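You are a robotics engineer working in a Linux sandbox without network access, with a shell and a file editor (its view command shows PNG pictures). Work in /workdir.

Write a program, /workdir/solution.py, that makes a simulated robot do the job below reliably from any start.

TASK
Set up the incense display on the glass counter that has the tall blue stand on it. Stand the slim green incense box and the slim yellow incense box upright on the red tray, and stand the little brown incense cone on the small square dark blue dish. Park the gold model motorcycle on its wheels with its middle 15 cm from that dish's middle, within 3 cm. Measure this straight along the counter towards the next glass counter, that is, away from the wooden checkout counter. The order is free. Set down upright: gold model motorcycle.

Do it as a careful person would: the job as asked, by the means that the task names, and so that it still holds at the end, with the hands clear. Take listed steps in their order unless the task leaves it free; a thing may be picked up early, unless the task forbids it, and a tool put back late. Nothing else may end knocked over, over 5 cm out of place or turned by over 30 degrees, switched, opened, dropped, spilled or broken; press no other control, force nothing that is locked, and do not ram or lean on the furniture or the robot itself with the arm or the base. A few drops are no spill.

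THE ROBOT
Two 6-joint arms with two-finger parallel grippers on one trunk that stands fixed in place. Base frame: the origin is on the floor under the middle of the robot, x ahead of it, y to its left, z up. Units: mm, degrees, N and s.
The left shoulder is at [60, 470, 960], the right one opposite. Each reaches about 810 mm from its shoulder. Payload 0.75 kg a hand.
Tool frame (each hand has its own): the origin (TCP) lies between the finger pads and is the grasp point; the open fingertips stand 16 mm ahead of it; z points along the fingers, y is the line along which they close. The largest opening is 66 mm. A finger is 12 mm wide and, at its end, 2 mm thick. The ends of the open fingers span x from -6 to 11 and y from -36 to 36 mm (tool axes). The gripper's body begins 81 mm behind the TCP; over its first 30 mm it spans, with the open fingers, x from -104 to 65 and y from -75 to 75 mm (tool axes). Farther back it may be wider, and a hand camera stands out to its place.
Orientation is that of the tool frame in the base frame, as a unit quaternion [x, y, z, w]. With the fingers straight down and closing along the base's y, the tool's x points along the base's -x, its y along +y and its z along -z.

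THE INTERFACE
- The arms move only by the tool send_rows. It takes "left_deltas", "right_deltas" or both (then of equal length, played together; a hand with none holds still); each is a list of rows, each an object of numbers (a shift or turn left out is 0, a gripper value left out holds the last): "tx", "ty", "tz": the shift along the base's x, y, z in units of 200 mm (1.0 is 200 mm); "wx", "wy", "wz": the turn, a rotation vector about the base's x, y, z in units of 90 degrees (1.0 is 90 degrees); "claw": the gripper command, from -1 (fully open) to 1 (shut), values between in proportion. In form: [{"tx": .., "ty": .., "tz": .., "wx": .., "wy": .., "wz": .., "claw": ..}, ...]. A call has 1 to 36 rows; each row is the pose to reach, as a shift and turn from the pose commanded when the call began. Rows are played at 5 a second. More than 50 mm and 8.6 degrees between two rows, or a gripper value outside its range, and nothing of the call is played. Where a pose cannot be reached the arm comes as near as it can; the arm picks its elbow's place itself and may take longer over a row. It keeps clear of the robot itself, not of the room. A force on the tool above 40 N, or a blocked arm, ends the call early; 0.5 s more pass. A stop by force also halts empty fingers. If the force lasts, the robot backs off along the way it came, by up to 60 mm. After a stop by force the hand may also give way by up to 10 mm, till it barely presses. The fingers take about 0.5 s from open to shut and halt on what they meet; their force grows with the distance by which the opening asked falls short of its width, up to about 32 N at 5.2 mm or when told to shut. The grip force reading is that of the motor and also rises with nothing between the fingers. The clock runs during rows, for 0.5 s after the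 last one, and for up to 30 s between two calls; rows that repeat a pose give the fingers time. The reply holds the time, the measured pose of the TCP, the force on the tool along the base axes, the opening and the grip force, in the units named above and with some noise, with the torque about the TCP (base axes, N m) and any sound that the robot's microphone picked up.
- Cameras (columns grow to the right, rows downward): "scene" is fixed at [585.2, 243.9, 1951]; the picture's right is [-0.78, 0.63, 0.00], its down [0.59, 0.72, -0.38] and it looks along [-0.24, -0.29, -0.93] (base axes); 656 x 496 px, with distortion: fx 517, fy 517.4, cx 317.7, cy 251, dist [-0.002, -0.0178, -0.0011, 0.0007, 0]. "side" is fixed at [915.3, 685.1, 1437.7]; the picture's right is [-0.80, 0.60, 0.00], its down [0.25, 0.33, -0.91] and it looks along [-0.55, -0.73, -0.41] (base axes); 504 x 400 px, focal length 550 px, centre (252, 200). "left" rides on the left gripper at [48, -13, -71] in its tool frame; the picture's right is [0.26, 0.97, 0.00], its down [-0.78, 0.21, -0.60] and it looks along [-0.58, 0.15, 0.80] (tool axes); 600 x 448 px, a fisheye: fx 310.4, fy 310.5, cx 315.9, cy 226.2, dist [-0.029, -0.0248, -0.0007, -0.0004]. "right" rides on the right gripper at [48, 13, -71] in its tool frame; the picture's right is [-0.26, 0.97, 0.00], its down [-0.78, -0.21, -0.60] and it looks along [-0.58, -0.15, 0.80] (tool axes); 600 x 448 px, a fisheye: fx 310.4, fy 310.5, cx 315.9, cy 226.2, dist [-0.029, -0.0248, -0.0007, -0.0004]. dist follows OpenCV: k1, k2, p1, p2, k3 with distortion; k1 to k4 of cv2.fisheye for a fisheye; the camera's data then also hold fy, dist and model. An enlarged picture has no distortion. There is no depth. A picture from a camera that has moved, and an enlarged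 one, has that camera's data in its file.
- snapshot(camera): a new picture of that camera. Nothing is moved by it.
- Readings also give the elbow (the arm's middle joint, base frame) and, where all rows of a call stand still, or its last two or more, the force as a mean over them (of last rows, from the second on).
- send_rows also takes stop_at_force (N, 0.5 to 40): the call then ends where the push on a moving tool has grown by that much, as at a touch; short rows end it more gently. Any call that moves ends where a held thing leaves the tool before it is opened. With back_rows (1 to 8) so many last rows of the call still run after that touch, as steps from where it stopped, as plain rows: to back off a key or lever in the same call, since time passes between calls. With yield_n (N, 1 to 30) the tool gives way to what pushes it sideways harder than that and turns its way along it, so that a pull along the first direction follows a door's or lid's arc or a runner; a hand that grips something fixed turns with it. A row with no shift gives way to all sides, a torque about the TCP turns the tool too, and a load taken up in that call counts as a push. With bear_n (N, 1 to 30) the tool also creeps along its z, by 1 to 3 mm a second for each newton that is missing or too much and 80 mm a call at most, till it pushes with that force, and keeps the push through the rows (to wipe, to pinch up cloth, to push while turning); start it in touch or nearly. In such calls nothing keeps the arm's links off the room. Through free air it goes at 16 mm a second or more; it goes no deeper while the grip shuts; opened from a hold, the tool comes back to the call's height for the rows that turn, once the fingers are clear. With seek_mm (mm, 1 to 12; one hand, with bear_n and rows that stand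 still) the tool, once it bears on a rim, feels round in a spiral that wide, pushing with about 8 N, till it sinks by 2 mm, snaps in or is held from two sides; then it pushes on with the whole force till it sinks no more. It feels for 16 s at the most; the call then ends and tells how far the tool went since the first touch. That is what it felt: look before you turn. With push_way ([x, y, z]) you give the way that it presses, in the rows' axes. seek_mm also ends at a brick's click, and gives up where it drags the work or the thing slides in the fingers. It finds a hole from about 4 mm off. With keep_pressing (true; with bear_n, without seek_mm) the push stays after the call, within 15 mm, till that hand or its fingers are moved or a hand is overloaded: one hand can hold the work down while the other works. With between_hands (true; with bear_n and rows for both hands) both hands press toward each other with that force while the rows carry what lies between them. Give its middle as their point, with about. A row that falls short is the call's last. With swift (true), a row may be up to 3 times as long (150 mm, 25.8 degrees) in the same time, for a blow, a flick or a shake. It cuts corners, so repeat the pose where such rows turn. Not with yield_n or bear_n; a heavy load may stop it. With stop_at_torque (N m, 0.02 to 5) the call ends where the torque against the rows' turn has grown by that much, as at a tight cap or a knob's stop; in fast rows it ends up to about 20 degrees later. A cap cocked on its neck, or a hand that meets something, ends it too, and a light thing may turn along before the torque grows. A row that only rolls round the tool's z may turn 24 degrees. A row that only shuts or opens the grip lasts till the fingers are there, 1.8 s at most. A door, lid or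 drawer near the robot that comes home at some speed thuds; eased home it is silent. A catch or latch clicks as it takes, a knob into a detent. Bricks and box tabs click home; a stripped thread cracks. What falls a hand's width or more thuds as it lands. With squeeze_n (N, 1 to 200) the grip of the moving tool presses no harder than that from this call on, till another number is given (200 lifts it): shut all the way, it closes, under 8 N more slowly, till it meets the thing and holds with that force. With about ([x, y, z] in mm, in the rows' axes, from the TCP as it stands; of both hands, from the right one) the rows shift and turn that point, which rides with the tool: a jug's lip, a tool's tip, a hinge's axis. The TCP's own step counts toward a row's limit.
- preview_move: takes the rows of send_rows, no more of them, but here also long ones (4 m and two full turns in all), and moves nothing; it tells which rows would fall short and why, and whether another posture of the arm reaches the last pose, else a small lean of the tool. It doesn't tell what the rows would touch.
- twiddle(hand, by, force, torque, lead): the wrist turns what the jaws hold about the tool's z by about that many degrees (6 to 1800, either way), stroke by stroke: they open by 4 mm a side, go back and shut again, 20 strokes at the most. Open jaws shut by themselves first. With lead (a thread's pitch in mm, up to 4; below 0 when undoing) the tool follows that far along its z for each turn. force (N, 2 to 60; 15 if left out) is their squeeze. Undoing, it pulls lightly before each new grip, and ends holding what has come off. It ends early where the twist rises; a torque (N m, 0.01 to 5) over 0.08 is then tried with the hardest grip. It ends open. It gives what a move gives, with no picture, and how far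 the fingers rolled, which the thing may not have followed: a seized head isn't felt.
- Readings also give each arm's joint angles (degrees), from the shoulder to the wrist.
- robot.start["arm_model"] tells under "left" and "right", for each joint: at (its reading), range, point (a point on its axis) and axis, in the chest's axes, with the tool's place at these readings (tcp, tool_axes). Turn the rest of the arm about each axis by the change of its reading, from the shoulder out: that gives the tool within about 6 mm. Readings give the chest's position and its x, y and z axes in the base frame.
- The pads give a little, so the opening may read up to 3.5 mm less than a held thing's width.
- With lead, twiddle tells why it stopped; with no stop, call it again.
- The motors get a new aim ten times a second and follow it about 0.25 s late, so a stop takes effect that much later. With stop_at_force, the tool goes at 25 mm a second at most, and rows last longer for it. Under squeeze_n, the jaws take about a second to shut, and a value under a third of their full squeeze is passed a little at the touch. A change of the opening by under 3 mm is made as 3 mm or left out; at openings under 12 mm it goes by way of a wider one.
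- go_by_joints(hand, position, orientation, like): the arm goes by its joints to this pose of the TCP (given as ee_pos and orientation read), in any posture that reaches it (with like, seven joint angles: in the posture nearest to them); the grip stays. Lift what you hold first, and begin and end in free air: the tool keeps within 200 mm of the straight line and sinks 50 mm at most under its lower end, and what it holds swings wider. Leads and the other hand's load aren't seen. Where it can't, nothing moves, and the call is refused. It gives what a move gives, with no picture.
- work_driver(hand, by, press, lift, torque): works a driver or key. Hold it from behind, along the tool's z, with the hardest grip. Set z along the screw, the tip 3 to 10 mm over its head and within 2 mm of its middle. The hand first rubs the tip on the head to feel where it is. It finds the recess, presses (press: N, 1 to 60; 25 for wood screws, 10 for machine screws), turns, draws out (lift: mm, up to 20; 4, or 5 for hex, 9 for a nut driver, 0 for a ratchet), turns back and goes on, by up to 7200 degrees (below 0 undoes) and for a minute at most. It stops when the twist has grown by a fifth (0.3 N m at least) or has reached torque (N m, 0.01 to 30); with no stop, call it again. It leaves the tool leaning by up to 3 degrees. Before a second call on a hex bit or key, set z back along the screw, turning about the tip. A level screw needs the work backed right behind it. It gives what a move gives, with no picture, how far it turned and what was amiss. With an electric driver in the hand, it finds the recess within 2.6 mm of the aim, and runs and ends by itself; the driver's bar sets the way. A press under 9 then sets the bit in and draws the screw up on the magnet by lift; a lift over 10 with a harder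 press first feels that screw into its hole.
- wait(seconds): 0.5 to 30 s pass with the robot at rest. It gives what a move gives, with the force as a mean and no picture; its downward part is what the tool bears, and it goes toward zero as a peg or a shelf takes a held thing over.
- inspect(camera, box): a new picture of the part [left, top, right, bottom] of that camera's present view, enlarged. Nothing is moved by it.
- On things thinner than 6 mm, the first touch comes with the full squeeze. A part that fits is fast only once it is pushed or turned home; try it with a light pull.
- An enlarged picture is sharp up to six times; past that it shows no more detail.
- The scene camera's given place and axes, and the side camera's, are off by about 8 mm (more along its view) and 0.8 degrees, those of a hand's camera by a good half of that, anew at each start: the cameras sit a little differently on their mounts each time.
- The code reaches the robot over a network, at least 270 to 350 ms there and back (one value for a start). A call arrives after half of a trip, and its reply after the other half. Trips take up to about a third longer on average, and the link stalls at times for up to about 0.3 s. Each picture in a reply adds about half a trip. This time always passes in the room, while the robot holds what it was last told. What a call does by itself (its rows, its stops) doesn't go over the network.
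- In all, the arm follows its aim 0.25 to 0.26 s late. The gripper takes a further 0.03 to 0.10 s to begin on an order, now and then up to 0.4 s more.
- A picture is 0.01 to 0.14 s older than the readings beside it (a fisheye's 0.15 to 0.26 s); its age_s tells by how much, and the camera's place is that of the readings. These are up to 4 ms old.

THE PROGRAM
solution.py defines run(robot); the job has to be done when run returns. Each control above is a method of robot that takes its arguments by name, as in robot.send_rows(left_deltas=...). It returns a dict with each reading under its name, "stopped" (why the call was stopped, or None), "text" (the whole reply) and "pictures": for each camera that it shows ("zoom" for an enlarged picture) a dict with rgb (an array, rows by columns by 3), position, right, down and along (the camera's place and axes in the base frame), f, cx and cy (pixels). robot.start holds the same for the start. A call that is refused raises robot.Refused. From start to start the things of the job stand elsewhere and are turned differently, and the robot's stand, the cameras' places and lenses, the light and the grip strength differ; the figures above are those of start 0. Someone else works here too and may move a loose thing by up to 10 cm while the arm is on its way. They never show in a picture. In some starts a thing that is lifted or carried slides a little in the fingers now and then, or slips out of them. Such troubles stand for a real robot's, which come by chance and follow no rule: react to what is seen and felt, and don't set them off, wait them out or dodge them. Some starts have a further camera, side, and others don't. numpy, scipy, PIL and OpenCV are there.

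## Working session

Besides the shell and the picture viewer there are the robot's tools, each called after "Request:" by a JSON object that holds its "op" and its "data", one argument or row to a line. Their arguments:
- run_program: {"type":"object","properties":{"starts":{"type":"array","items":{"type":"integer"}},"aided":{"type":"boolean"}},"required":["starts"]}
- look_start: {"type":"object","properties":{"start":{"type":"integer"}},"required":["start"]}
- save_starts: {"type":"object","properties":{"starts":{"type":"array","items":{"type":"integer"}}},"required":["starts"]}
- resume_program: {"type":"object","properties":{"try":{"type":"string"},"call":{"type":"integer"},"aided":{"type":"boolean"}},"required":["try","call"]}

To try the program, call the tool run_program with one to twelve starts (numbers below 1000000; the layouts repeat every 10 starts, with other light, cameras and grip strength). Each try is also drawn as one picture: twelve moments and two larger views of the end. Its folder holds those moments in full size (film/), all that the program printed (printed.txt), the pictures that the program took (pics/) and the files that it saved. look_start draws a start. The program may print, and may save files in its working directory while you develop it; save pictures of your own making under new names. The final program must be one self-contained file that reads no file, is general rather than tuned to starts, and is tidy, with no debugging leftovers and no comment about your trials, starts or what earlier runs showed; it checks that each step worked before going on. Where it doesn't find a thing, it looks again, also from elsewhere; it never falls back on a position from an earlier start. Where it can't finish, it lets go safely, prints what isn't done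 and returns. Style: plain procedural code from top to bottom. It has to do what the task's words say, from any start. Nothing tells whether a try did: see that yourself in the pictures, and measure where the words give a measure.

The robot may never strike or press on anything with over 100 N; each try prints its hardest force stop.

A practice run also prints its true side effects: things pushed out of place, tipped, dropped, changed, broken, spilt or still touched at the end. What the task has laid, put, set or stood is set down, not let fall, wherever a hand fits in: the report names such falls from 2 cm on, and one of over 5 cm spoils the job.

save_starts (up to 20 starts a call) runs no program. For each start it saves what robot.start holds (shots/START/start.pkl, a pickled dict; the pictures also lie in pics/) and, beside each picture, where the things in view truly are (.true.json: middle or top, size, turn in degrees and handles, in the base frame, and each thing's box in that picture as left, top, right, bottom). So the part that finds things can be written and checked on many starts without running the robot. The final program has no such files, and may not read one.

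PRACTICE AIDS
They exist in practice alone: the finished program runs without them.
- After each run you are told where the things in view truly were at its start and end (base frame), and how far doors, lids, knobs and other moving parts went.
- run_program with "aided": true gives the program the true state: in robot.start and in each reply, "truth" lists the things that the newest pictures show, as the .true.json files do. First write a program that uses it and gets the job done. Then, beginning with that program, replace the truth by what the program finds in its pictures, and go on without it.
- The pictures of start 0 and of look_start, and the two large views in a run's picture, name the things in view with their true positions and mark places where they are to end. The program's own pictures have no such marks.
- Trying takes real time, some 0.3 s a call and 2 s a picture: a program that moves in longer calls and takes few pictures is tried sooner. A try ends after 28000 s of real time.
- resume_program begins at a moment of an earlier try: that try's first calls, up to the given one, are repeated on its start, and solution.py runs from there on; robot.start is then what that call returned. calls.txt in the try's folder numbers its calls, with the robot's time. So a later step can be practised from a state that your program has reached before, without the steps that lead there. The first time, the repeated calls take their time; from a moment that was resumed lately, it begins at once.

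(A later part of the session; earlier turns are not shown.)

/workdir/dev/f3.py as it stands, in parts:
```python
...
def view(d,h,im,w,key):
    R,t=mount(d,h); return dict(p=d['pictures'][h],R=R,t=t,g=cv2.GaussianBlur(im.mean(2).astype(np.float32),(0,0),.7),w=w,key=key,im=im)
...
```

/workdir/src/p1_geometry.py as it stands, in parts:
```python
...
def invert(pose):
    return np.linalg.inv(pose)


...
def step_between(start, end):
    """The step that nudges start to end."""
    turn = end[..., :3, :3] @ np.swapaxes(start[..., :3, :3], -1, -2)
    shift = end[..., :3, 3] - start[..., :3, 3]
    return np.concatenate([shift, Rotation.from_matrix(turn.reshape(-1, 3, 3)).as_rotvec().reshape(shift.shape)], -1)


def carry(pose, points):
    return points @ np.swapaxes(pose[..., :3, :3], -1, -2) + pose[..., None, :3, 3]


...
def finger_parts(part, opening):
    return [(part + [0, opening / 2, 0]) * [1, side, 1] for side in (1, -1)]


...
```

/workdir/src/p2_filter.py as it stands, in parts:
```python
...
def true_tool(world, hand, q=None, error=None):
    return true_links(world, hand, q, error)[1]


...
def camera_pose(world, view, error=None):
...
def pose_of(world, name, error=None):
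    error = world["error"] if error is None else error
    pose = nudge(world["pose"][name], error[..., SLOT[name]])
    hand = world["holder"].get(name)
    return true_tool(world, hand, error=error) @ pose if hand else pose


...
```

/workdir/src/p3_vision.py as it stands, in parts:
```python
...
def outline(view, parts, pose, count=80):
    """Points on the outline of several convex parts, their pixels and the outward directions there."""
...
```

```bash
cd /workdir && cat src/p5*.py src/p6*.py src/p7*.py
```

```text
# ---------------------------------------------------------------- planning

GRASP = {   # the point held (thing's frame), its depth in the fingers, the opening around it, the squeeze, the best tilt
    "green box": ((0, 0, 102), 8, 66, 8, 30),
    "yellow box": ((0, 0, 102), 8, 66, 8, 30),
    "cone": ((0, 0, 7), 15, 40, 6, 15),
    "motorcycle": ((0, 0, 52), 8, 62, 25, 12),
}
BLOCKS = {name: [bounds(name)] for name in THINGS}
BLOCKS["motorcycle"] = [((-107, -19, 0), (0, 19, 68)), ((0, -19, 0), (109, 19, 78)), ((-30, -14, 0), (55, 14, 107))]
STAND_OFF = 120.0       # the hand comes and goes along its fingers over this distance
LIFT = 32.0             # things are carried this high, so that a slip does no harm
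HOPELESS = 200.0        # the cost from which on a move isn't made


def obstacles(world, names):
    """The blocks of these things, as poses of their middles and half sizes."""
    return [(pose_of(world, name) @ frame(np.add(low, high) / 2), np.subtract(high, low) / 2)
            for name in names if name in world["pose"] and not world["holder"][name] for low, high in BLOCKS[name]]


def furniture(world):
    """The counter, and the goods that may stand on it on either side of the things of the job."""
    standing = [name for name in world["pose"] if not world["holder"][name]]
    world["left end"] = max([world.get("left end", -np.inf)] + [pose_of(world, name)[1, 3] + 80 for name in standing])
    left = max(world["left end"], pose_of(world, "dish")[1, 3] + PARKING[1] + 60) if "dish" in standing else world["left end"]
    spans = [((200, -2000, 0), (1000, 2000, GLASS)), ((200, left, 0), (1000, 2000, GLASS + 72))]
    if "stand" in standing:
        spans.append(((300, -2000, 0), (1000, pose_of(world, "stand")[1, 3] - 100, GLASS + 400)))
    return [(frame(np.add(low, high) / 2), np.subtract(high, low) / 2) for low, high in spans]


def clearance(centres, radii, blocks):
    """The smallest gap between some spheres and some blocks."""
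    gap = np.full(centres.shape[:-2], 100.0)
    for pose, half in blocks:
        beyond = abs((centres - pose[:3, 3]) @ pose[:3, :3]) - half
        distance = np.sqrt((np.maximum(beyond, 0) ** 2).sum(-1)) + np.minimum(beyond.max(-1), 0)
        gap = np.minimum(gap, (distance - radii).min(-1))
    return gap


def thing_spheres(name, pose):
    """Spheres that fill a thing."""
    grids = [block(*(np.linspace(a + 8, b - 8, int((b - a) / 30) + 2) for a, b in zip(low, high)))
             for low, high in BLOCKS[name]]
    return carry(pose, np.vstack(grids)), 8.0


def crowding(gap, wanted=25.0):
    return (np.maximum(wanted - gap, 0) / 7) ** 2 + HOPELESS * (gap < 0) + 10 * np.maximum(-gap, 0)


def strain(q):
    """The cost of a posture near or beyond the joints' limits."""
    margin = np.minimum(q - JOINT_RANGE[0], JOINT_RANGE[1] - q).min(-1) / DEG
    return (np.maximum(15 - margin, 0) / 5) ** 2 + HOPELESS * (margin < 0) + 0.5 * q[..., 3] ** 2


def backed(pose, distance):
    return pose @ frame(np.multiply.outer(distance, [0, 0, -1.0]))


def raised(pose, height):
    return frame(np.multiply.outer(height, [0, 0, 1.0])) @ pose


def visit_cost(world, hand, name, tools, things, stand_off):
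    """What it costs to hold a thing with each tool pose, to lift it, and to come or go empty.

    Also gives the spheres that the hand then sweeps.
    """
    stops = np.stack([backed(tools, share * stand_off) for share in (0, 0.4, 1)] + [raised(tools, LIFT)], 1)
    q = joints_for(world, hand, stops, 1)
    cost = strain(q).max(1)
    fit = cost < HOPELESS
    centres, radii = arm_spheres(hand, true_links(world, hand, q[fit])[0], stops[fit], GRASP[name][2])
    fingers = 2 * len(FINGER_SPHERES)
    counter, *goods = furniture(world)
    others = goods + obstacles(world, [other for other in ("stand",) + LOOSE if other != name])
    ground = [counter] + obstacles(world, ("tray", "dish"))
    tips = np.isin(np.arange(len(radii)) % len(FINGER_SPHERES), (0, 1)) & (np.arange(len(radii)) < fingers)
    own = carry(invert(things[fit]), centres[:, 0, fingers:])
    own_blocks = [(frame(np.add(low, high) / 2), np.subtract(high, low) / 2) for low, high in BLOCKS[name]]
    cost[fit] += crowding(clearance(centres, radii, others).min(1))
    cost[fit] += crowding(clearance(centres[..., ~tips, :], radii[~tips], ground).min(1), 15)
    cost[fit] += crowding(clearance(own, radii[fingers:], own_blocks), 15)
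    cost[fit] += crowding(clearance(*thing_spheres(name, things[fit]), others), 35)
    swept = np.full((len(tools), 4 * len(radii), 3), 1e4)
    swept[fit] = centres.reshape(len(centres), 4 * len(radii), 3)
    return cost, (swept, np.tile(radii, 4))


def grasps(name, pose):
    """Poses of the tool, in the thing's frame, that take it as it stands; and how awkward each is."""
    point, depth, _, _, best_tilt = GRASP[name]
    faces = max(SYMMETRY[name], 2)
    headings = np.arctan2(pose[1, 0], pose[0, 0]) + np.arange(faces) * 2 * np.pi / faces
    heading, tilt = np.array(list(itertools.product(headings, np.arange(0, 66, 6) * DEG))).T
    tools = tool_pose(carry(pose, np.array([point])), heading, tilt) @ frame((-6.5, 0, -depth))
    return invert(pose) @ tools, ((tilt / DEG - best_tilt) / 20) ** 2


def goals(world, name):
    """Poses in which a thing would stand where it belongs, and how undesirable each is."""
    yaws = np.arange(0, 360, 15) * DEG
    if name in BOXES:
        spots = carry(pose_of(world, "tray"), block(np.linspace(-86, 86, 9), np.linspace(-41, 41, 5), [FLOOR]))
        costs = (np.maximum(55 - margin_inside(world, "tray", spots), 0) / 12) ** 2
    else:
        spots = pose_of(world, "dish")[None, :3, 3] + ([0, 0, FLOOR] if name == "cone" else [*PARKING, 0])
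        costs = np.zeros(1)
    spots[:, 2] = GLASS + (0 if name == "motorcycle" else FLOOR)
    poses = (frame(spots)[:, None] @ spin(2, yaws)).reshape(-1, 4, 4)
    costs = np.repeat(costs, len(yaws))
    if name == "motorcycle":
        costs += 20 * np.sin(yaws) ** 2 + crowding(clearance(*thing_spheres(name, poses), obstacles(world, ("tray", "dish"))))
    return poses, costs


def best_placing(world, hand, name, holds, hold_costs, poses, pose_costs):
    """The cheapest pair of a hold and a goal, as (cost, hold, goal); a first box leaves room for the second."""
    i, j = np.indices((len(holds), len(poses))).reshape(2, -1)
    tools = poses[j] @ holds[i]
    near = strain(inverse(hand, tools)) < HOPELESS
    if not near.any():
        return np.inf, None, None
    i, j, tools = i[near], j[near], tools[near]
    cost, (swept, radii) = visit_cost(world, hand, name, tools, poses[j], 0.7 * STAND_OFF)
    cost += pose_costs[j]
    total = cost + hold_costs[i]
    if name in BOXES and not any(in_place(world, other) for other in BOXES if other != name):
        spots, spot = np.unique(poses[j, :3, 3], axis=0, return_inverse=True)
        good = np.concatenate([np.flatnonzero(spot == k)[cost[spot == k].argsort()[:4]] for k in range(len(spots))])
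        for k, place in enumerate(spots):
            gap = np.minimum(clearance(swept[good], radii, [(frame(place + [0, 0, 70]), np.array([25, 25, 70]))]),
                             np.linalg.norm(poses[j[good], :3, 3] - place, axis=1) - 60)
            total[spot == k] += min((cost[good] + crowding(gap)).min(), 40)
    best = total.argmin()
    return total[best], holds[i[best]], poses[j[best]]


def plan_transfer(world, name):
    """The cheapest way to bring a thing to its place, as (cost, hand, hold, goal)."""
    pose = pose_of(world, name)
    holds, awkward = grasps(name, pose)
    plans = [(np.inf, None, None, None)]
    for hand in HANDS:
        cost = awkward + visit_cost(world, hand, name, pose @ holds, np.broadcast_to(pose, holds.shape), STAND_OFF)[0]
        usable = cost < min(HOPELESS, cost.min() + 30)
        if usable.any():
            total, hold, goal = best_placing(world, hand, name, holds[usable], cost[usable], *goals(world, name))
            plans.append((total, hand, hold, goal))
    return min(plans, key=lambda plan: plan[0])


def sweep(hand, start, end, bends, count):
    """Tool poses that swing round the shoulder from start to end, bent aside at three knots."""
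    share = np.linspace(0, 1, count)
    ends = np.array([start[:3, 3], end[:3, 3]]) - SHOULDER[hand]
    bearings = np.arctan2(ends[:, 1], ends[:, 0])
    bearing, radius, height = (np.interp(share, [0, 1], v) for v in (bearings, np.hypot(ends[:, 0], ends[:, 1]), ends[:, 2]))
    first, last = spin(2, -bearings) @ np.array([start, end])
    poses = spin(2, bearing) @ frame(turn=np.outer(share, step_between(first, last)[3:])) @ first
    poses[:, :3, 3] = SHOULDER[hand] + np.c_[radius * np.cos(bearing), radius * np.sin(bearing), height]
    knots = np.array([np.interp(share, [0, 0.2, 0.5, 0.8, 1], row) for row in np.eye(5)[1:4]]).T
    return frame(knots @ bends) @ poses


def route(world, hand, end):
    """Tool poses that lead to end clear of everything, or None; what is held stays low."""
    start, held = true_tool(world, hand), held_by(world, hand)
    blocks = furniture(world) + obstacles(world, THINGS)

    def judge(bends):
        poses = sweep(hand, start, end, bends, 21)
        q = joints_for(world, hand, poses, 1)
        gap = clearance(*arm_spheres(hand, true_links(world, hand, q)[0], poses, world["opening"][hand]), blocks)
        cost = crowding(gap - np.minimum(gap[:, :1], gap[:, -1:]).clip(max=1) + 1, 35) + strain(q)
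        if held:
            gap = clearance(*thing_spheres(held, poses @ invert(start) @ pose_of(world, held)), blocks[1:])
            cost += crowding(gap - gap[:, :1].clip(max=1) + 1, 20) + (abs(poses[..., 2, 3] - end[2, 3]) / 10) ** 2 / 4
        length = np.linalg.norm(np.diff(poses[..., :3, 3], axis=1), axis=2).sum(1)
        return cost.max(1) + cost.mean(1) + length / 100

    random = np.random.default_rng(0)
    best = np.zeros((3, 3))
    for size in (90, 60, 40, 20, 10):
        bends = best + size * (random.normal(size=(60, 1, 3)) + 0.6 * random.normal(size=(60, 3, 3))) * [1, 1, 0.3 if held else 1]
        bends[0] = best
        cost = judge(bends)
        best = bends[cost.argmin()]
    return sweep(hand, start, end, best, 101) if cost.min() < 1.5 * HOPELESS else None


def held_by(world, hand):
    return next((name for name, holder in world["holder"].items() if holder == hand), None)


def in_place(world, name):
    """Whether a thing stands upright where the job wants it."""
    base = "tray" if name in BOXES else "dish"
    if name not in world["pose"] or base not in world["pose"] or world["holder"][name]:
        return False
    pose = pose_of(world, name)
    if pose[2, 2] < 0.98:
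        return False
    if name == "motorcycle":
        return np.linalg.norm(pose[:2, 3] - pose_of(world, "dish")[:2, 3] - PARKING) < 17
    foot = SHAPE[name][0][SHAPE[name][0][:, 2] == 0]
    return margin_inside(world, base, carry(pose, foot)).min() > 2


# ---------------------------------------------------------------- moving

class Setback(Exception):
    """A step didn't work as planned."""


def trailing(q, slack):
    """How far the command has to lead the joints: gravity, and friction on the side of the slack."""
    upper, fore, tool = levers(q)
    load = (upper + fore + 0.4 * tool) / 500
    lead = 0.85 * slack * [0.12, 0.2, 0.48, 0.07, 0.21, 0.15]
    lead[:, 1] += load * (0.85 * slack[:, 1] - 1.4)
    return lead * DEG


def send(world, hand, rows, **options):
    reply = world["robot"].send_rows(**{hand + "_deltas": rows}, **options)
    note_readings(world, reply)
    if reply["stopped"]:
        world["slack"][hand] = np.zeros(6)
        raise Setback(reply["stopped"])


def drive(world, hand, path, pace):
    """Take the arm along a path of joint readings at pace mm a row, easing in and out."""
    path = np.vstack([world["joints"][hand], path])
    poses = forward(frame(SHOULDER[hand]), path)[1]
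    steps = step_between(poses[:-1], poses[1:])
    way = np.r_[0, np.cumsum(np.maximum(np.linalg.norm(steps[:, :3], axis=1), 250 * np.linalg.norm(steps[:, 3:], axis=1)))]
    count = int(np.ceil(way[-1] / pace + 1e-6))
    speed = np.minimum(np.minimum(np.arange(count + 2), np.arange(count + 2)[::-1]) + 1, 3.0) if count > 2 else np.ones(count)
    stations = np.cumsum(speed) / speed.sum() * way[-1]
    targets = np.stack([np.interp(stations, way, column) for column in path.T], 1)
    for first in range(0, len(targets), 34):
        q = np.vstack([targets[first - 1] if first else path[0], targets[first:first + 34]])
        slack = [world["slack"][hand]]
        for step in np.diff(q, axis=0):
            slack.append(np.clip(slack[-1] + np.clip(step / (0.1 * DEG), -1.2, 1.2), -1, 1))
        aims = forward(frame(SHOULDER[hand]), q + trailing(q, np.array(slack)))[1]
        rows = step_between(aims[0], aims[1:]) / np.repeat([200, np.pi / 2], 3)
        world["slack"][hand] = slack[-1]
        send(world, hand, [dict(zip(("tx", "ty", "tz", "wx", "wy", "wz"), map(float, row))) for row in (*rows, rows[-1])])


def go_straight(world, hand, pose, pace=10):
    start = true_tool(world, hand)
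    line = nudge(start, np.outer(np.linspace(0.05, 1, 20), step_between(start, pose)))
    drive(world, hand, joints_for(world, hand, line), pace)


def miss(world, hand, pose):
    return step_between(true_tool(world, hand), pose)[:3]


def go_exactly(world, hand, pose, tolerance):
    """Go straight to a pose and correct what the soft joints leave."""
    for _ in range(5):
        go_straight(world, hand, pose, 8)
        if np.linalg.norm(miss(world, hand, pose)) < tolerance:
            return


def go_round(world, hand, pose):
    poses = route(world, hand, pose)
    if poses is None:
        raise Setback("no clear way")
    drive(world, hand, joints_for(world, hand, poses[1:]), 14 if held_by(world, hand) else 24)


def set_opening(world, hand, opening, squeeze=200):
    send(world, hand, [{"claw": 1 - opening / 33}] * 2, squeeze_n=squeeze)


def resting_pose(hand):
    side = np.sign(SHOULDER[hand][1])
    return tool_pose(SHOULDER[hand] + [115, -40 * side, 200], -20 * DEG * side, 0)


def lookout_pose(hand):
    side = np.sign(SHOULDER[hand][1])
    return tool_pose([230, 190 * side, 1190], 5 * DEG * side, 18 * DEG)


def swing_to(world, hand, pose):
    """Move by the joints, in the free space on the robot's side of the counter."""
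    drive(world, hand, np.linspace(world["joints"][hand], inverse(hand, pose), 30)[1:], 28)


# ---------------------------------------------------------------- the job

def look_around(world, thorough=False):
    """With both arms at rest, find every thing: from above, from the side, then with the hands' cameras."""
    survey(world, take(world, "scene"))
    if "side" in world["gains"] and len(world["pose"]) < len(THINGS):
        survey(world, take(world, "side"))
    for hand in HANDS[::-1]:
        if thorough or len(world["pose"]) < len(THINGS):
            swing_to(world, hand, lookout_pose(hand))
            survey(world, take(world, hand))
            swing_to(world, hand, resting_pose(hand))


def check_target(world, hand, name):
    """Look at a thing that the hand is about to take."""
    before = pose_of(world, name)
    state = study(world, take(world, hand), name)[name]
    if state == "missing":
        forget(world, name)
        raise Setback("the %s isn't where it was" % name)
    if state == "moved" and np.linalg.norm(step_between(before, pose_of(world, name))[:3]) > 15:
        raise Setback("the %s has been moved" % name)


def check_hold(world, hand, name):
    """Make sure that the thing is still in the hand, and see how it sits there."""
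    if world["opening"][hand] < 5:
        raise Setback("the %s isn't in the hand" % name)
    set_pose(world, name, pose_of(world, name), IN_HAND, hand)
    return study(world, take(world, hand), name)


def pick_up(world, hand, name, hold):
    _, _, opening, squeeze, _ = GRASP[name]
    world["retreat"] = None
    go_round(world, hand, backed(pose_of(world, name) @ hold, STAND_OFF))
    check_target(world, hand, name)
    if survey(world, take(world, "scene")):
        raise Setback("something has been moved")
    go_exactly(world, hand, backed(pose_of(world, name) @ hold, 50), 6)
    check_target(world, hand, name)
    if opening < 66:
        set_opening(world, hand, opening)
    go_exactly(world, hand, backed(pose_of(world, name) @ hold, 10), 3)
    check_target(world, hand, name)
    go_exactly(world, hand, pose_of(world, name) @ hold, 2.5)
    set_opening(world, hand, 0, squeeze)
    pose = pose_of(world, name)
    across = true_tool(world, hand)[:3, 1]
    pose[:3, 3] -= across * (across @ (carry(pose, np.array([GRASP[name][0]]))[0] - true_tool(world, hand)[:3, 3]))
    set_pose(world, name, pose, IN_HAND, hand)
    if world["opening"][hand] < 5:
        raise Setback("the fingers closed on nothing")
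    go_exactly(world, hand, raised(true_tool(world, hand), LIFT), 6)
    check_hold(world, hand, name)


def tool_for(world, hand, name, goal):
    """The pose of the tool that brings the held thing to the goal."""
    return goal @ invert(pose_of(world, name)) @ true_tool(world, hand)


def put_down(world, hand, name):
    base = "tray" if name in BOXES else "dish"
    for _ in range(4):
        hold = tool_for(world, hand, name, np.eye(4))
        cost, _, goal = best_placing(world, hand, name, hold[None], np.zeros(1), *goals(world, name))
        if cost > HOPELESS:
            raise Setback("the place of the %s is out of reach" % name)
        relative = invert(pose_of(world, base)) @ goal
        go_round(world, hand, raised(goal @ hold, LIFT - FLOOR))
        states = check_hold(world, hand, name)
        if not survey(world, take(world, "scene")) and states[base] != "moved":
            break
    goal = settle(world, name, pose_of(world, base) @ relative)
    go_exactly(world, hand, raised(tool_for(world, hand, name, goal), 9), 3)
    check_hold(world, hand, name)
    tool = tool_for(world, hand, name, goal)
    go_straight(world, hand, raised(tool, -2), 3)
    if miss(world, hand, tool)[2] < -1:
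        go_straight(world, hand, raised(true_tool(world, hand), miss(world, hand, tool)[2] - 1.5), 3)


def let_go(world, hand):
    """Open the fingers, draw them back and bring the arm to rest."""
    name = held_by(world, hand)
    if name:
        set_pose(world, name, settle(world, name, pose_of(world, name)), spread((5, 5, 0.3), (0.15, 0.15, 5)))
        set_opening(world, hand, GRASP[name][2])
    tool = true_tool(world, hand)
    if tool[2, 3] < GLASS + 170:
        go_straight(world, hand, backed(tool, 0.7 * STAND_OFF))
    set_opening(world, hand, 66)
    go_round(world, hand, resting_pose(hand))


def next_transfer(world):
    """The first of the things left that can be moved with ease, or else the least troublesome."""
    plans = []
    for name in LOOSE:
        if name in world["pose"] and ("tray" if name in BOXES else "dish") in world["pose"] and not in_place(world, name):
            plans.append((*plan_transfer(world, name), name))
    return min(plans, key=lambda plan: plan[0] + 6 * max(LOOSE.index(plan[-1]) - 1, 0), default=(np.inf,) + (None,) * 4)


def run(robot):
    world = new_world(robot)
    for hand in HANDS:
        swing_to(world, hand, resting_pose(hand))
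    look_around(world, thorough=True)
    for _ in range(12):
        cost, hand, hold, _, name = next_transfer(world)
        if cost > HOPELESS:
            break
        try:
            pick_up(world, hand, name, hold)
            put_down(world, hand, name)
        except Setback as setback:
            print("Trying again:", setback)
        let_go(world, hand)
        look_around(world)
    undone = [name for name in LOOSE if not in_place(world, name)]
    print("Not in place: " + ", ".join(undone) if undone else "The display is set up.")
```

```bash
cd /workdir && cat dev/t_base.py dev/lib.py dev/t6.py dev/mont.py; ls runs; ls runs/007*; cat shots/0/pics/*scene.true.json | head -c 2500
```

```text
import sys,types,pickle,time,glob,json
sys.path.insert(0,'/workdir/dev')
from lib import load,truth,STARTS
from mont import mont
import os
exec(compile(''.join(open(f).read() for f in sorted(glob.glob('/workdir/src/p[0-9]*.py'))),'core','exec'))
np.set_printoptions(precision=1,suppress=True,linewidth=170)
KEY={'green box':'green','yellow box':'yellow','cone':'cone','dish':'dish','tray':'tray','motorcycle':'bike'}
STAND={0:(590,-470),1:(590,-370),2:(540,-520),3:(590,-470),4:(540,-320),5:(590,-470),6:(540,-620),7:(540,-420),8:(540,-420),9:(540,-420)}
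def true_poses(s):
    T=truth(s); o={n:frame([*T[k][:2],935],[0,0,(T[k][2]+(180 if k=='bike' else 0))*DEG]) for n,k in KEY.items() if k in T}
    o['stand']=frame([*STAND[s%10],935]); return o
def drawn(view,items,sc=1):
    im=np.clip(view['image'][...,::-1],0,1)**.75; im=cv2.resize((im*255).astype(np.uint8),None,fx=sc,fy=sc)
    for parts,pose,col in items:
        if carry(pose,np.vstack(parts))[:,2].min()<0: continue
        for a in (outline(view,parts,pose,120)[1]+.5)*sc-.5: cv2.circle(im,(int(a[0]*16),int(a[1]*16)),10,col,-1,cv2.LINE_AA,4)
    return im
import json,glob,pickle,os
import numpy as np, cv2
from scipy.spatial.transform import Rotation as Rot
from scipy.optimize import least_squares
np.set_printoptions(precision=2,suppress=True,linewidth=170)
def camRt(p):
    R=np.array([p['right'],p['down'],p['along']],float).T
    u,_,vt=np.linalg.svd(R); return u@vt,np.array(p['position'],float)
def proj_cam(p,X):
    x,y,z=X.T
    fy=p.get('fy',p['f'])
    if p.get('model')=='fisheye':
        r=np.hypot(x,y)+1e-9; th=np.arctan2(r,z); k=p['dist']; t2=th*th
        d=th*(1+t2*(k[0]+t2*(k[1]+t2*(k[2]+t2*k[3]))))
        a,b=x/r*d,y/r*d
    else:
        a,b=x/z,y/z
        if 'dist' in p:
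            k=p['dist']; r2=a*a+b*b; g=1+r2*(k[0]+r2*(k[1]+r2*k[4]))
            a,b=a*g+2*k[2]*a*b+k[3]*(r2+2*a*a), b*g+k[2]*(r2+2*b*b)+2*k[3]*a*b
    return np.stack([p['f']*a+p['cx'],fy*b+p['cy']],-1)
def proj(p,X,R=None,t=None):
    if R is None: R,t=camRt(p)
    return proj_cam(p,(np.atleast_2d(X)-t)@R)
def corners(th):
    s=np.array(th['size'])/2
    c=np.array([[i,j,k] for i in(-1,1) for j in(-1,1) for k in(-1,1)])*s
    return c@Rot.from_euler('z',th['yaw'],degrees=True).as_matrix().T+th['centre']
def true_pose(p,things,verbose=False):
    R0,t0=camRt(p)
    T=[t for t in things if 'box' in t and t.get('tilt',0)==0 and len(t['size'])==3]
    if p.get('model')=='fisheye':
        T=[t for t in T if (np.arccos(((corners(t)-t0)@R0)[:,2]/np.linalg.norm(corners(t)-t0,axis=1))<1.15).all()]
    C=[corners(t) for t in T]
    def res(x):
        R=Rot.from_rotvec(x[:3]).as_matrix()@R0; t=t0+x[3:]
        o=[]
        for th,c in zip(T,C):
            u=proj(p,c,R,t); o+=list(np.r_[u.min(0),u.max(0)]-th['box'])
        return np.r_[o,x[3:]/50]
    r=least_squares(res,np.zeros(6),loss='soft_l1',f_scale=0.7,x_scale=[.01]*3+[3]*3)
    if verbose: print([t['name'] for t in T]); print(r.fun[:-3].reshape(-1,4))
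    x=r.x
    return Rot.from_rotvec(x[:3]).as_matrix()@R0,t0+x[3:],np.degrees(x[:3]),x[3:],np.sqrt(np.mean(r.fun[:-3]**2)) if T else 99,len(T)
def load(s):
    d=pickle.load(open(f'/workdir/shots/{s}/start.pkl','rb'))
    for c,p in d['pictures'].items():
        p['things']=json.load(open(f'/workdir/shots/{s}/pics/000_{c}.true.json'))['things']
    return d
STARTS=[s for s in range(200) if os.path.exists(f'/workdir/shots/{s}/start.pkl')]
def truth_of(things):
    o={}
    bx=sorted([t for t in things if t['name']=='incense box'],key=lambda t:t['centre'][1])
    for t in things:
        c=t.get('centre',t.get('top'))
        k={'incense cone':'cone','incense dish':'dish','rolling tray':'tray','gold motorcycle ornament':'bike'}.get(t['name'])
        if k: o[k]=np.array([c[0],c[1],t['yaw']])
    o['boxes']=list({tuple(t['centre']):np.array([*t['centre'][:2],t['yaw']]) for t in bx}.values())
    return o
def truth(s):
    d=load(s); o=truth_of([t for p in d['pictures'].values() for t in p['things']])
    b=o.pop('boxes'); o['yellow'],o['green']=b[0],b[-1]; return o
def gains(rgb):
    a=rgb[::3,::3].reshape(-1,3).astype(float); a=a[(a.max(1)<240)&(a.min(1)>30)]
    g=np.ones(3)
    for th in (.35,.25,.15,.1):
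        b=a*g; m=(b.max(1)-b.min(1))/b.max(1)<th
        mu=a[m].mean(0); g=mu.mean()/mu
    return g
def pic(run,n,cam):
    p=json.load(open(f'/workdir/runs/{run}/pics/{n:03d}_{cam}.json')); p['rgb']=cv2.imread(f'/workdir/runs/{run}/pics/{n:03d}_{cam}.png')[...,::-1].copy(); return p
from t_base import *
def setup(s):
    d=load(s); w=new_world(types.SimpleNamespace(start=d)); T=true_poses(s)
    for n in T: set_pose(w,n,T[n],spread(.4,.1))
    for h in HANDS: w['joints'][h]=inverse(h,resting_pose(h))
    return w
def ht(T): return '%4.0f/%2.0f'%(np.arctan2(-T[0,1],T[1,1])/DEG,np.arccos(-T[2,2])/DEG)
if __name__=='__main__':
  for h in HANDS: print(inverse(h,resting_pose(h))/DEG,inverse(h,lookout_pose(h))/DEG)
  for s in range(10):
    w=setup(s); print('layout',s)
    for k in range(5):
        t0=time.time(); c,h,hold,goal,n=next_transfer(w); t1=time.time()
        if c>HOPELESS: break
        a=pose_of(w,n)@hold; b=goal@hold; R=[]
        for T,hd in ((backed(a,STAND_OFF),None),(raised(b,LIFT-4),h),(resting_pose(h),None)):
            if hd: w['joints'][h]=joints_for(w,h,a); set_pose(w,n,pose_of(w,n),IN_HAND,h); w['joints'][h]=joints_for(w,h,raised(a,LIFT))
            r=route(w,h,T); R.append('None' if r is None else '%.0f/%.0f'%(np.linalg.norm(np.diff(r[:,:3,3],axis=0),axis=1).sum(),r[:,2,3].max()-max(r[0,2,3],r[-1,2,3])))
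            w['joints'][h]=joints_for(w,h,T)
            if hd: set_pose(w,n,goal,spread(.4,.1)); w['joints'][h]=joints_for(w,h,backed(b,84))
        print('  %-11s %5s cost %5.1f'%(n,h,c),ht(a),ht(b),goal[:2,3],joints_for(w,h,b)[1:5]/DEG,R,'%.1fs %.1fs'%(t1-t0,time.time()-t1))
    if not all(in_place(w,n) for n in LOOSE): print('  UNDONE',c)
import sys,cv2,numpy as np
def mont(ims,cols,w=None,out=None):
    ims=[cv2.imread(i) if isinstance(i,str) else i for i in ims]
    if w: ims=[cv2.resize(i,(w,int(round(i.shape[0]*w/i.shape[1]))),interpolation=cv2.INTER_AREA if w<i.shape[1] else cv2.INTER_CUBIC) for i in ims]
    H=max(i.shape[0] for i in ims); W=max(i.shape[1] for i in ims)
    ims=[cv2.copyMakeBorder(i,0,H-i.shape[0],0,W-i.shape[1],cv2.BORDER_CONSTANT) for i in ims]
    while len(ims)%cols: ims.append(np.zeros_like(ims[0]))
    m=np.vstack([np.hstack(ims[i:i+cols]) for i in range(0,len(ims),cols)])
    if out: cv2.imwrite(out,m)
    return m
if __name__=='__main__':
    mont(sys.argv[4:],int(sys.argv[2]),int(sys.argv[3]) or None,sys.argv[1])
002_start0
004_start0
004_start2
005_start0
005_start13
006_start2
007_start0
007_start16
007_start3
runs/007_start0:
calls.txt
film
film.png
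fr.json
log.json
pics
printed.txt
solution.py

runs/007_start16:
calls.txt
film
film.png
fr.json
log.json
pics
printed.txt
solution.py

runs/007_start3:
calls.txt
film
film.png
fr.json
log.json
pics
printed.txt
solution.py
{"time_s": 0.0, "things": [{"name": "incense box", "centre": [339.0, -208.0, 1005.0], "size": [40.0, 40.0, 140.0], "yaw": 29.0, "tilt": 0, "foot_top_z": [935.0, 1075.0], "box": [252, 165, 283, 219]}, {"name": "rolling tray", "top": [646.0, -81.0, 939.0], "size": [254.0, 164.0], "yaw": 77.0}, {"name": "incense box", "centre": [346.0, -37.0, 1005.0], "size": [40.0, 40.0, 140.0], "yaw": 131.0, "tilt": 0, "foot_top_z": [935.0, 1075.0], "box": [307, 231, 332, 277]}, {"name": "incense cone", "centre": [360.0, 167.0, 951.0], "size": [18.0, 18.0, 32.0], "yaw": 28.0, "tilt": 0, "foot_top_z": [935.0, 967.0], "box": [376, 341, 385, 351]}, {"name": "incense dish", "top": [526.0, 130.0, 939.0], "size": [50.0, 50.0], "yaw": 180.0}, {"name": "gold motorcycle ornament", "centre": [394.0, 281.0, 980.0], "size": [180.0, 40.0, 90.0], "yaw": 180.0, "tilt": 0, "foot_top_z": [935.0, 1025.0], "box": [365, 362, 453, 443]}, {"name": "far case glass top", "top": [595.0, -185.0, 935.0], "size": [1690.0, 510.0], "yaw": 90.0}, {"name": "incense dish", "centre": [526.0, 130.0, 939.0], "size": [60.0, 60.0, 9.0], "yaw": 180.0, "tilt": 0, "foot_top_z": [935.0, 944.0], "box": [283, 366, 323, 407]}, {"name": "rolling paper box", "centre": [430.0, 514.0, 1000.0], "size": [150.0, 110.0, 26.0], "yaw": 92.0, "tilt": 0, "foot_top_z": [987.0, 1013.0], "box": [439, 466, 527, 512]}, {"name": "rolling paper box", "centre": [430.0, 514.0, 974.0], "size": [150.0, 110.0, 26.0], "yaw": 90.0, "tilt": 0, "foot_top_z": [961.0, 987.0], "box": [435, 467, 480, 512]}, {"name": "rolling tray", "centre": [646.0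, -81.0, 944.0], "size": [260.0, 170.0, 18.0], "yaw": 77.0, "tilt": 0, "foot_top_z": [935.0, 953.0], "box": [126, 269, 252, 420]}, {"name": "rolling paper box", "centre": [430.0, 514.0, 948.0], "size": [150.0, 110.0, 26.0], "yaw": 84.0, "tilt": 0, "foot_top_z": [935.0, 961.0], "box": [432, 466, 484, 507]}, {"name": "glass pipe", "centre": [461.0, 134.0, 729.0], "size": [36.0, 94.0, 28.0], "yaw": 86.0, "tilt": 0, "foot_top_z": [715.0, 743.0], "box": [320, 365, 347, 389]}, {"name": "glass pipe", "centre": [454.0, 230.0, 729.0], "size": [36.0, 94.0, 28.0], "yaw": 89.0, "tilt": 0, "foot_top_z": [715.0, 743.0], "box": [340, 394, 376, 428]}, {"name": "pouch pack", "centre": [561.0, -418.0, 1147.0], "size": [55.0, 30.0, 72.0], "yaw": 90.0, "tilt": 0, "foot_top_z": [1111.0, 1183.0], "box": [73, 123, 98, 158]}, {"name": "glass pipe", "centre": [466.0, -57.0, 729.0], "size": [36.0, 94.0, 28.0], "yaw": 89.0, "tilt": 
```

```bash
cd /workdir && cat > dev/debug_tail.py <<'EOF'


# ================================================================ DEBUG
import pickle as _pickle, time as _time, traceback as _tb
np.set_printoptions(precision=1, suppress=True, linewidth=200)
_D = {"n": 0, "truth": {}, "t": 0, "calls": [], "pic": 0, "log": None, "save": True}
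_KEY = {"incense cone": "cone", "incense dish": "dish", "rolling tray": "tray", "gold motorcycle ornament": "motorcycle", "blue counter display": "stand"}


def _log(*a):
    print("%4d %6.1f" % (_D["n"], _D["t"]), *a, file=_D["log"], flush=True)


def _pack(reply):
    reply = dict(reply)
    if reply.get("pictures"):
        reply["pictures"] = {c: dict(p, rgb=cv2.imencode(".png", p["rgb"])[1]) for c, p in reply["pictures"].items()}
    return reply


def _note_truth(reply):
    t = reply.get("truth")
    if isinstance(t, dict):
        t = t.get("things", [x for v in t.values() for x in (v.get("things", []) if isinstance(v, dict) else v if isinstance(v, list) else [])])
    if t and reply.get("pictures"):
        _D["truth"] = [x for x in t if "centre" in x]


class _Rec:
    def __init__(self, robot):
        self.robot, self.start, self.Refused = robot, robot.start, robot.Refused
        _note_truth(robot.start)
        _D["calls"].append(("start", {}, _pack(robot.start)))

    def __getattr__(self, key):
        def call(**kw):
            _D["n"] += 1
            reply = getattr(self.robot, key)(**kw)
            _D["t"] = reply.get("time_s", _D["t"])
            _note_truth(reply)
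            if _D["save"]:
                _D["calls"].append((key, kw, _pack(reply)))
            if reply.get("stopped"):
                _log("   STOPPED", reply["stopped"])
            text = reply.get("text", "")
            for line in text.split("\n"):
                if any(w in line.lower() for w in ("sound", "thud", "heard", "short", "click")):
                    _log("   TEXT", line[:200])
            return reply
        return call


def _err(world, name):
    if name not in world["pose"] or not _D["truth"]:
        return ""
    pose = pose_of(world, name)
    height = {"cone": 16, "dish": 4.5, "tray": 9, "motorcycle": 45, "stand": 175}.get(name, 70)
    c = carry(pose, np.array([[0, 0, height]]))[0]
    ts = [t for t in _D["truth"] if _KEY.get(t["name"]) == name or t["name"] == "incense box" and name in BOXES]
    if not ts:
        return ""
    t = min(ts, key=lambda t: np.linalg.norm(c - t["centre"]))
    period = 360 / SYMMETRY[name]
    yaw = (np.degrees(np.arctan2(pose[1, 0], pose[0, 0])) - t["yaw"] - (180 if name == "motorcycle" else 0) + period / 2) % period - period / 2
    return "e%s y%.0f t%.0f/%s" % (c - t["centre"], 0 if name == "cone" else yaw, np.degrees(np.arccos(min(1, pose[2, 2]))), t.get("tilt"))


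def _draw(world, view, tag):
    im = (np.clip(view["image"][..., ::-1], 0, 1) ** .75 * 255).astype(np.uint8)
    eye = invert(camera_pose(world, view))
    items = [(SHAPE[n], eye @ pose_of(world, n), (255, 0, 255)) for n in world["pose"]]
    if view["camera"] in HANDS:
        h = view["camera"]
        items.append((finger_parts(FINGER_TIP, world["opening"][h]), eye @ true_tool(world, h, view["joints"]), (0, 255, 255)))
    for parts, pose, col in items:
        if carry(pose, np.vstack(parts))[:, 2].min() > 0:
            for a in outline(view, parts, pose, 60)[1]:
                cv2.circle(im, (int(a[0] * 16), int(a[1] * 16)), 12, col, -1, cv2.LINE_AA, 4)
    cv2.putText(im, "%d %s" % (_D["n"], tag), (5, 18), 0, .6, (0, 0, 255), 2)
    cv2.imwrite("o%03d_%s.jpg" % (_D["n"], view["camera"]), im, [cv2.IMWRITE_JPEG_QUALITY, 88])


def _wrap(name, before=None, after=None):
    if name not in globals():
        return
    f = globals()[name]

    def g(*a, **k):
        if before:
            before(*a, **k)
        r = f(*a, **k)
        if after:
            after(r, *a, **k)
        return r
    globals()[name] = g


_FITS = {}
_wrap("follow", after=lambda r, world, view, name, *a, **k: _FITS.__setitem__(name, r))


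def _after_study(states, world, view, last=None):
    f = _FITS.get("fingers")
    _log("  study", view["camera"], "fingers %.2f" % f["match"] if f else "")
    for n, s in states.items():
        f = _FITS.get(n)
        if s != "hidden":
            _log("      %-11s %-7s" % (n, s), "m%.2f v%.2f" % (f["match"], f["visible"]) if f else "", _err(world, n), "HELD" if world["holder"].get(n) else "")
    _FITS.clear()
    _draw(world, view, last or "")


_wrap("study", after=_after_study)
_wrap("search", after=lambda r, world, view, name, *a, **k: _log("  search", view["camera"], name, r, pose_of(world, name)[:3, 3] if name in world["pose"] else "", _err(world, name)))
_wrap("go_exactly", after=lambda r, world, hand, pose, *a, **k: _log("  exactly", hand, pose[:3, 3], "miss", step_between(true_tool(world, hand), pose) / np.repeat([1, DEG], 3)))
_wrap("go_straight", after=lambda r, world, hand, pose, *a, **k: _log("    straight", hand, "miss", step_between(true_tool(world, hand), pose) / np.repeat([1, DEG], 3)))
_wrap("go_round", after=lambda r, world, hand, pose, *a, **k: _log("  round", hand, pose[:3, 3], "miss", step_between(true_tool(world, hand), pose) / np.repeat([1, DEG], 3), "w%.1f" % world["opening"][hand]))
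_wrap("set_opening", after=lambda r, world, hand, *a, **k: _log("  opening", hand, a, world["opening"][hand]))
_wrap("next_transfer", after=lambda r, world, *a, **k: _log("PLAN %.1f" % r[0], r[1], r[-1], "" if r[2] is None else "hold %s" % r[2][:3, 2].round(2)))
for _n in ("pick_up", "put_down", "let_go", "look_around"):
    _wrap(_n, before=lambda world, *a, _n=_n, **k: (_log(_n.upper(), *[x for x in a if isinstance(x, (str, bool))]), _D.__setitem__("world", world)))
_run = run


def run(robot):
    _D["log"] = open("log.txt", "w")
    t0 = _time.process_time()
    try:
        _run(_Rec(robot))
    except Exception:
        _tb.print_exc()
        _log(_tb.format_exc())
        print(_tb.format_exc()[-600:])
    finally:
        if _D["save"]:
            _pickle.dump(_D["calls"], open("calls.pkl", "wb"))
        print("calls %d, robot time %.0f, cpu %.0f" % (_D["n"], _D["t"], _time.process_time() - t0))
EOF
cat > build.sh <<'EOF'
#!/bin/bash
# build.sh [clean] : assemble solution.py
cd /workdir
cat src/p[0-9]*.py > solution.py
if [ "$1" != clean ]; then cat dev/debug_tail.py >> solution.py; fi
python3 -c "exec(compile(open('solution.py').read(),'s','exec'),{})" && wc -l solution.py
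EOF
chmod +x build.sh && ./build.sh; cat runs/006_start2/printed.txt | head -5; grep -n "truth" dev/exp_base.py
```

```text
1340 solution.py
16:        e={a:b for a,b in s.last.items() if a not in('pictures','text','arm_model','truth')}; e.update(n=s.n,call=name,tag=tag,truth=r.get('truth'))
```

Request:
{"op": "run_program", "data": {
  "starts": [0],
  "aided": true
}}

```text
start 0: the program ran to its end; ended at 231 s after 115 calls; force stops 0; side effects: none; picture: runs/008_start0/film.png
truly, at the start (base frame, mm): incense box middle [339.0, -208.0, 1005.0], turned 29.0 degrees; rolling tray top [646.0, -81.0, 939.0], turned 77.0 degrees; incense box middle [346.0, -37.0, 1005.0], turned 131.0 degrees; incense cone middle [360.0, 167.0, 951.0], turned 28.0 degrees; incense dish top [526.0, 130.0, 939.0], turned 180.0 degrees; gold motorcycle ornament middle [394.0, 281.0, 980.0], turned 180.0 degrees; far case glass top top [595.0, -185.0, 935.0], turned 90.0 degrees; incense dish middle [526.0, 130.0, 939.0], turned 180.0 degrees; rolling paper box middle [430.0, 514.0, 1000.0], turned 92.0 degrees; rolling paper box middle [430.0, 514.0, 974.0], turned 90.0 degrees; rolling tray middle [646.0, -81.0, 944.0], turned 77.0 degrees; rolling paper box middle [430.0, 514.0, 948.0], turned 84.0 degrees; glass pipe middle [461.0, 134.0, 729.0], turned 86.0 degrees; glass pipe middle [454.0, 230.0, 729.0], turned 89.0 degrees; pouch pack middle [561.0, -418.0, 1147.0], turned 90.0 degrees; glass pipe middle [466.0, -57.0, 729.0], turned 89.0 degrees
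truly, at the end (base frame, mm): incense box middle [629.0, -55.0, 1009.0], turned 31.0 degrees; rolling tray top [647.0, -81.0, 939.0], turned 77.0 degrees; incense box middle [633.0, -142.0, 1009.0], turned 119.0 degrees; incense cone middle [528.0, 133.0, 955.0], turned 12.0 degrees; incense dish top [527.0, 134.0, 939.0], turned 180.0 degrees; gold motorcycle ornament middle [529.0, 284.0, 980.0], turned -180.0 degrees; far case glass top top [595.0, -185.0, 935.0], turned 90.0 degrees; rolling paper box middle [430.0, 514.0, 1000.0], turned 92.0 degrees; rolling paper box middle [430.0, 514.0, 974.0], turned 90.0 degrees; rolling paper box middle [430.0, 514.0, 948.0], turned 84.0 degrees; blue counter display middle [590.0, -470.0, 1110.0], turned 90.0 degrees; pouch pack middle [561.0, -418.0, 1147.0], turned 90.0 degrees; pouch pack middle [562.0, -476.0, 1147.0], turned 90.0 degrees; pouch pack middle [561.0, -535.0, 1147.0], turned 90.0 degrees; cone carton middle [410.0, -750.0, 1107.0], turned 92.0 degrees; cone carton middle [410.0, -750.0, 992.0], turned 92.0 degrees
The display is set up.
calls 115, robot time 231, cpu 20
```

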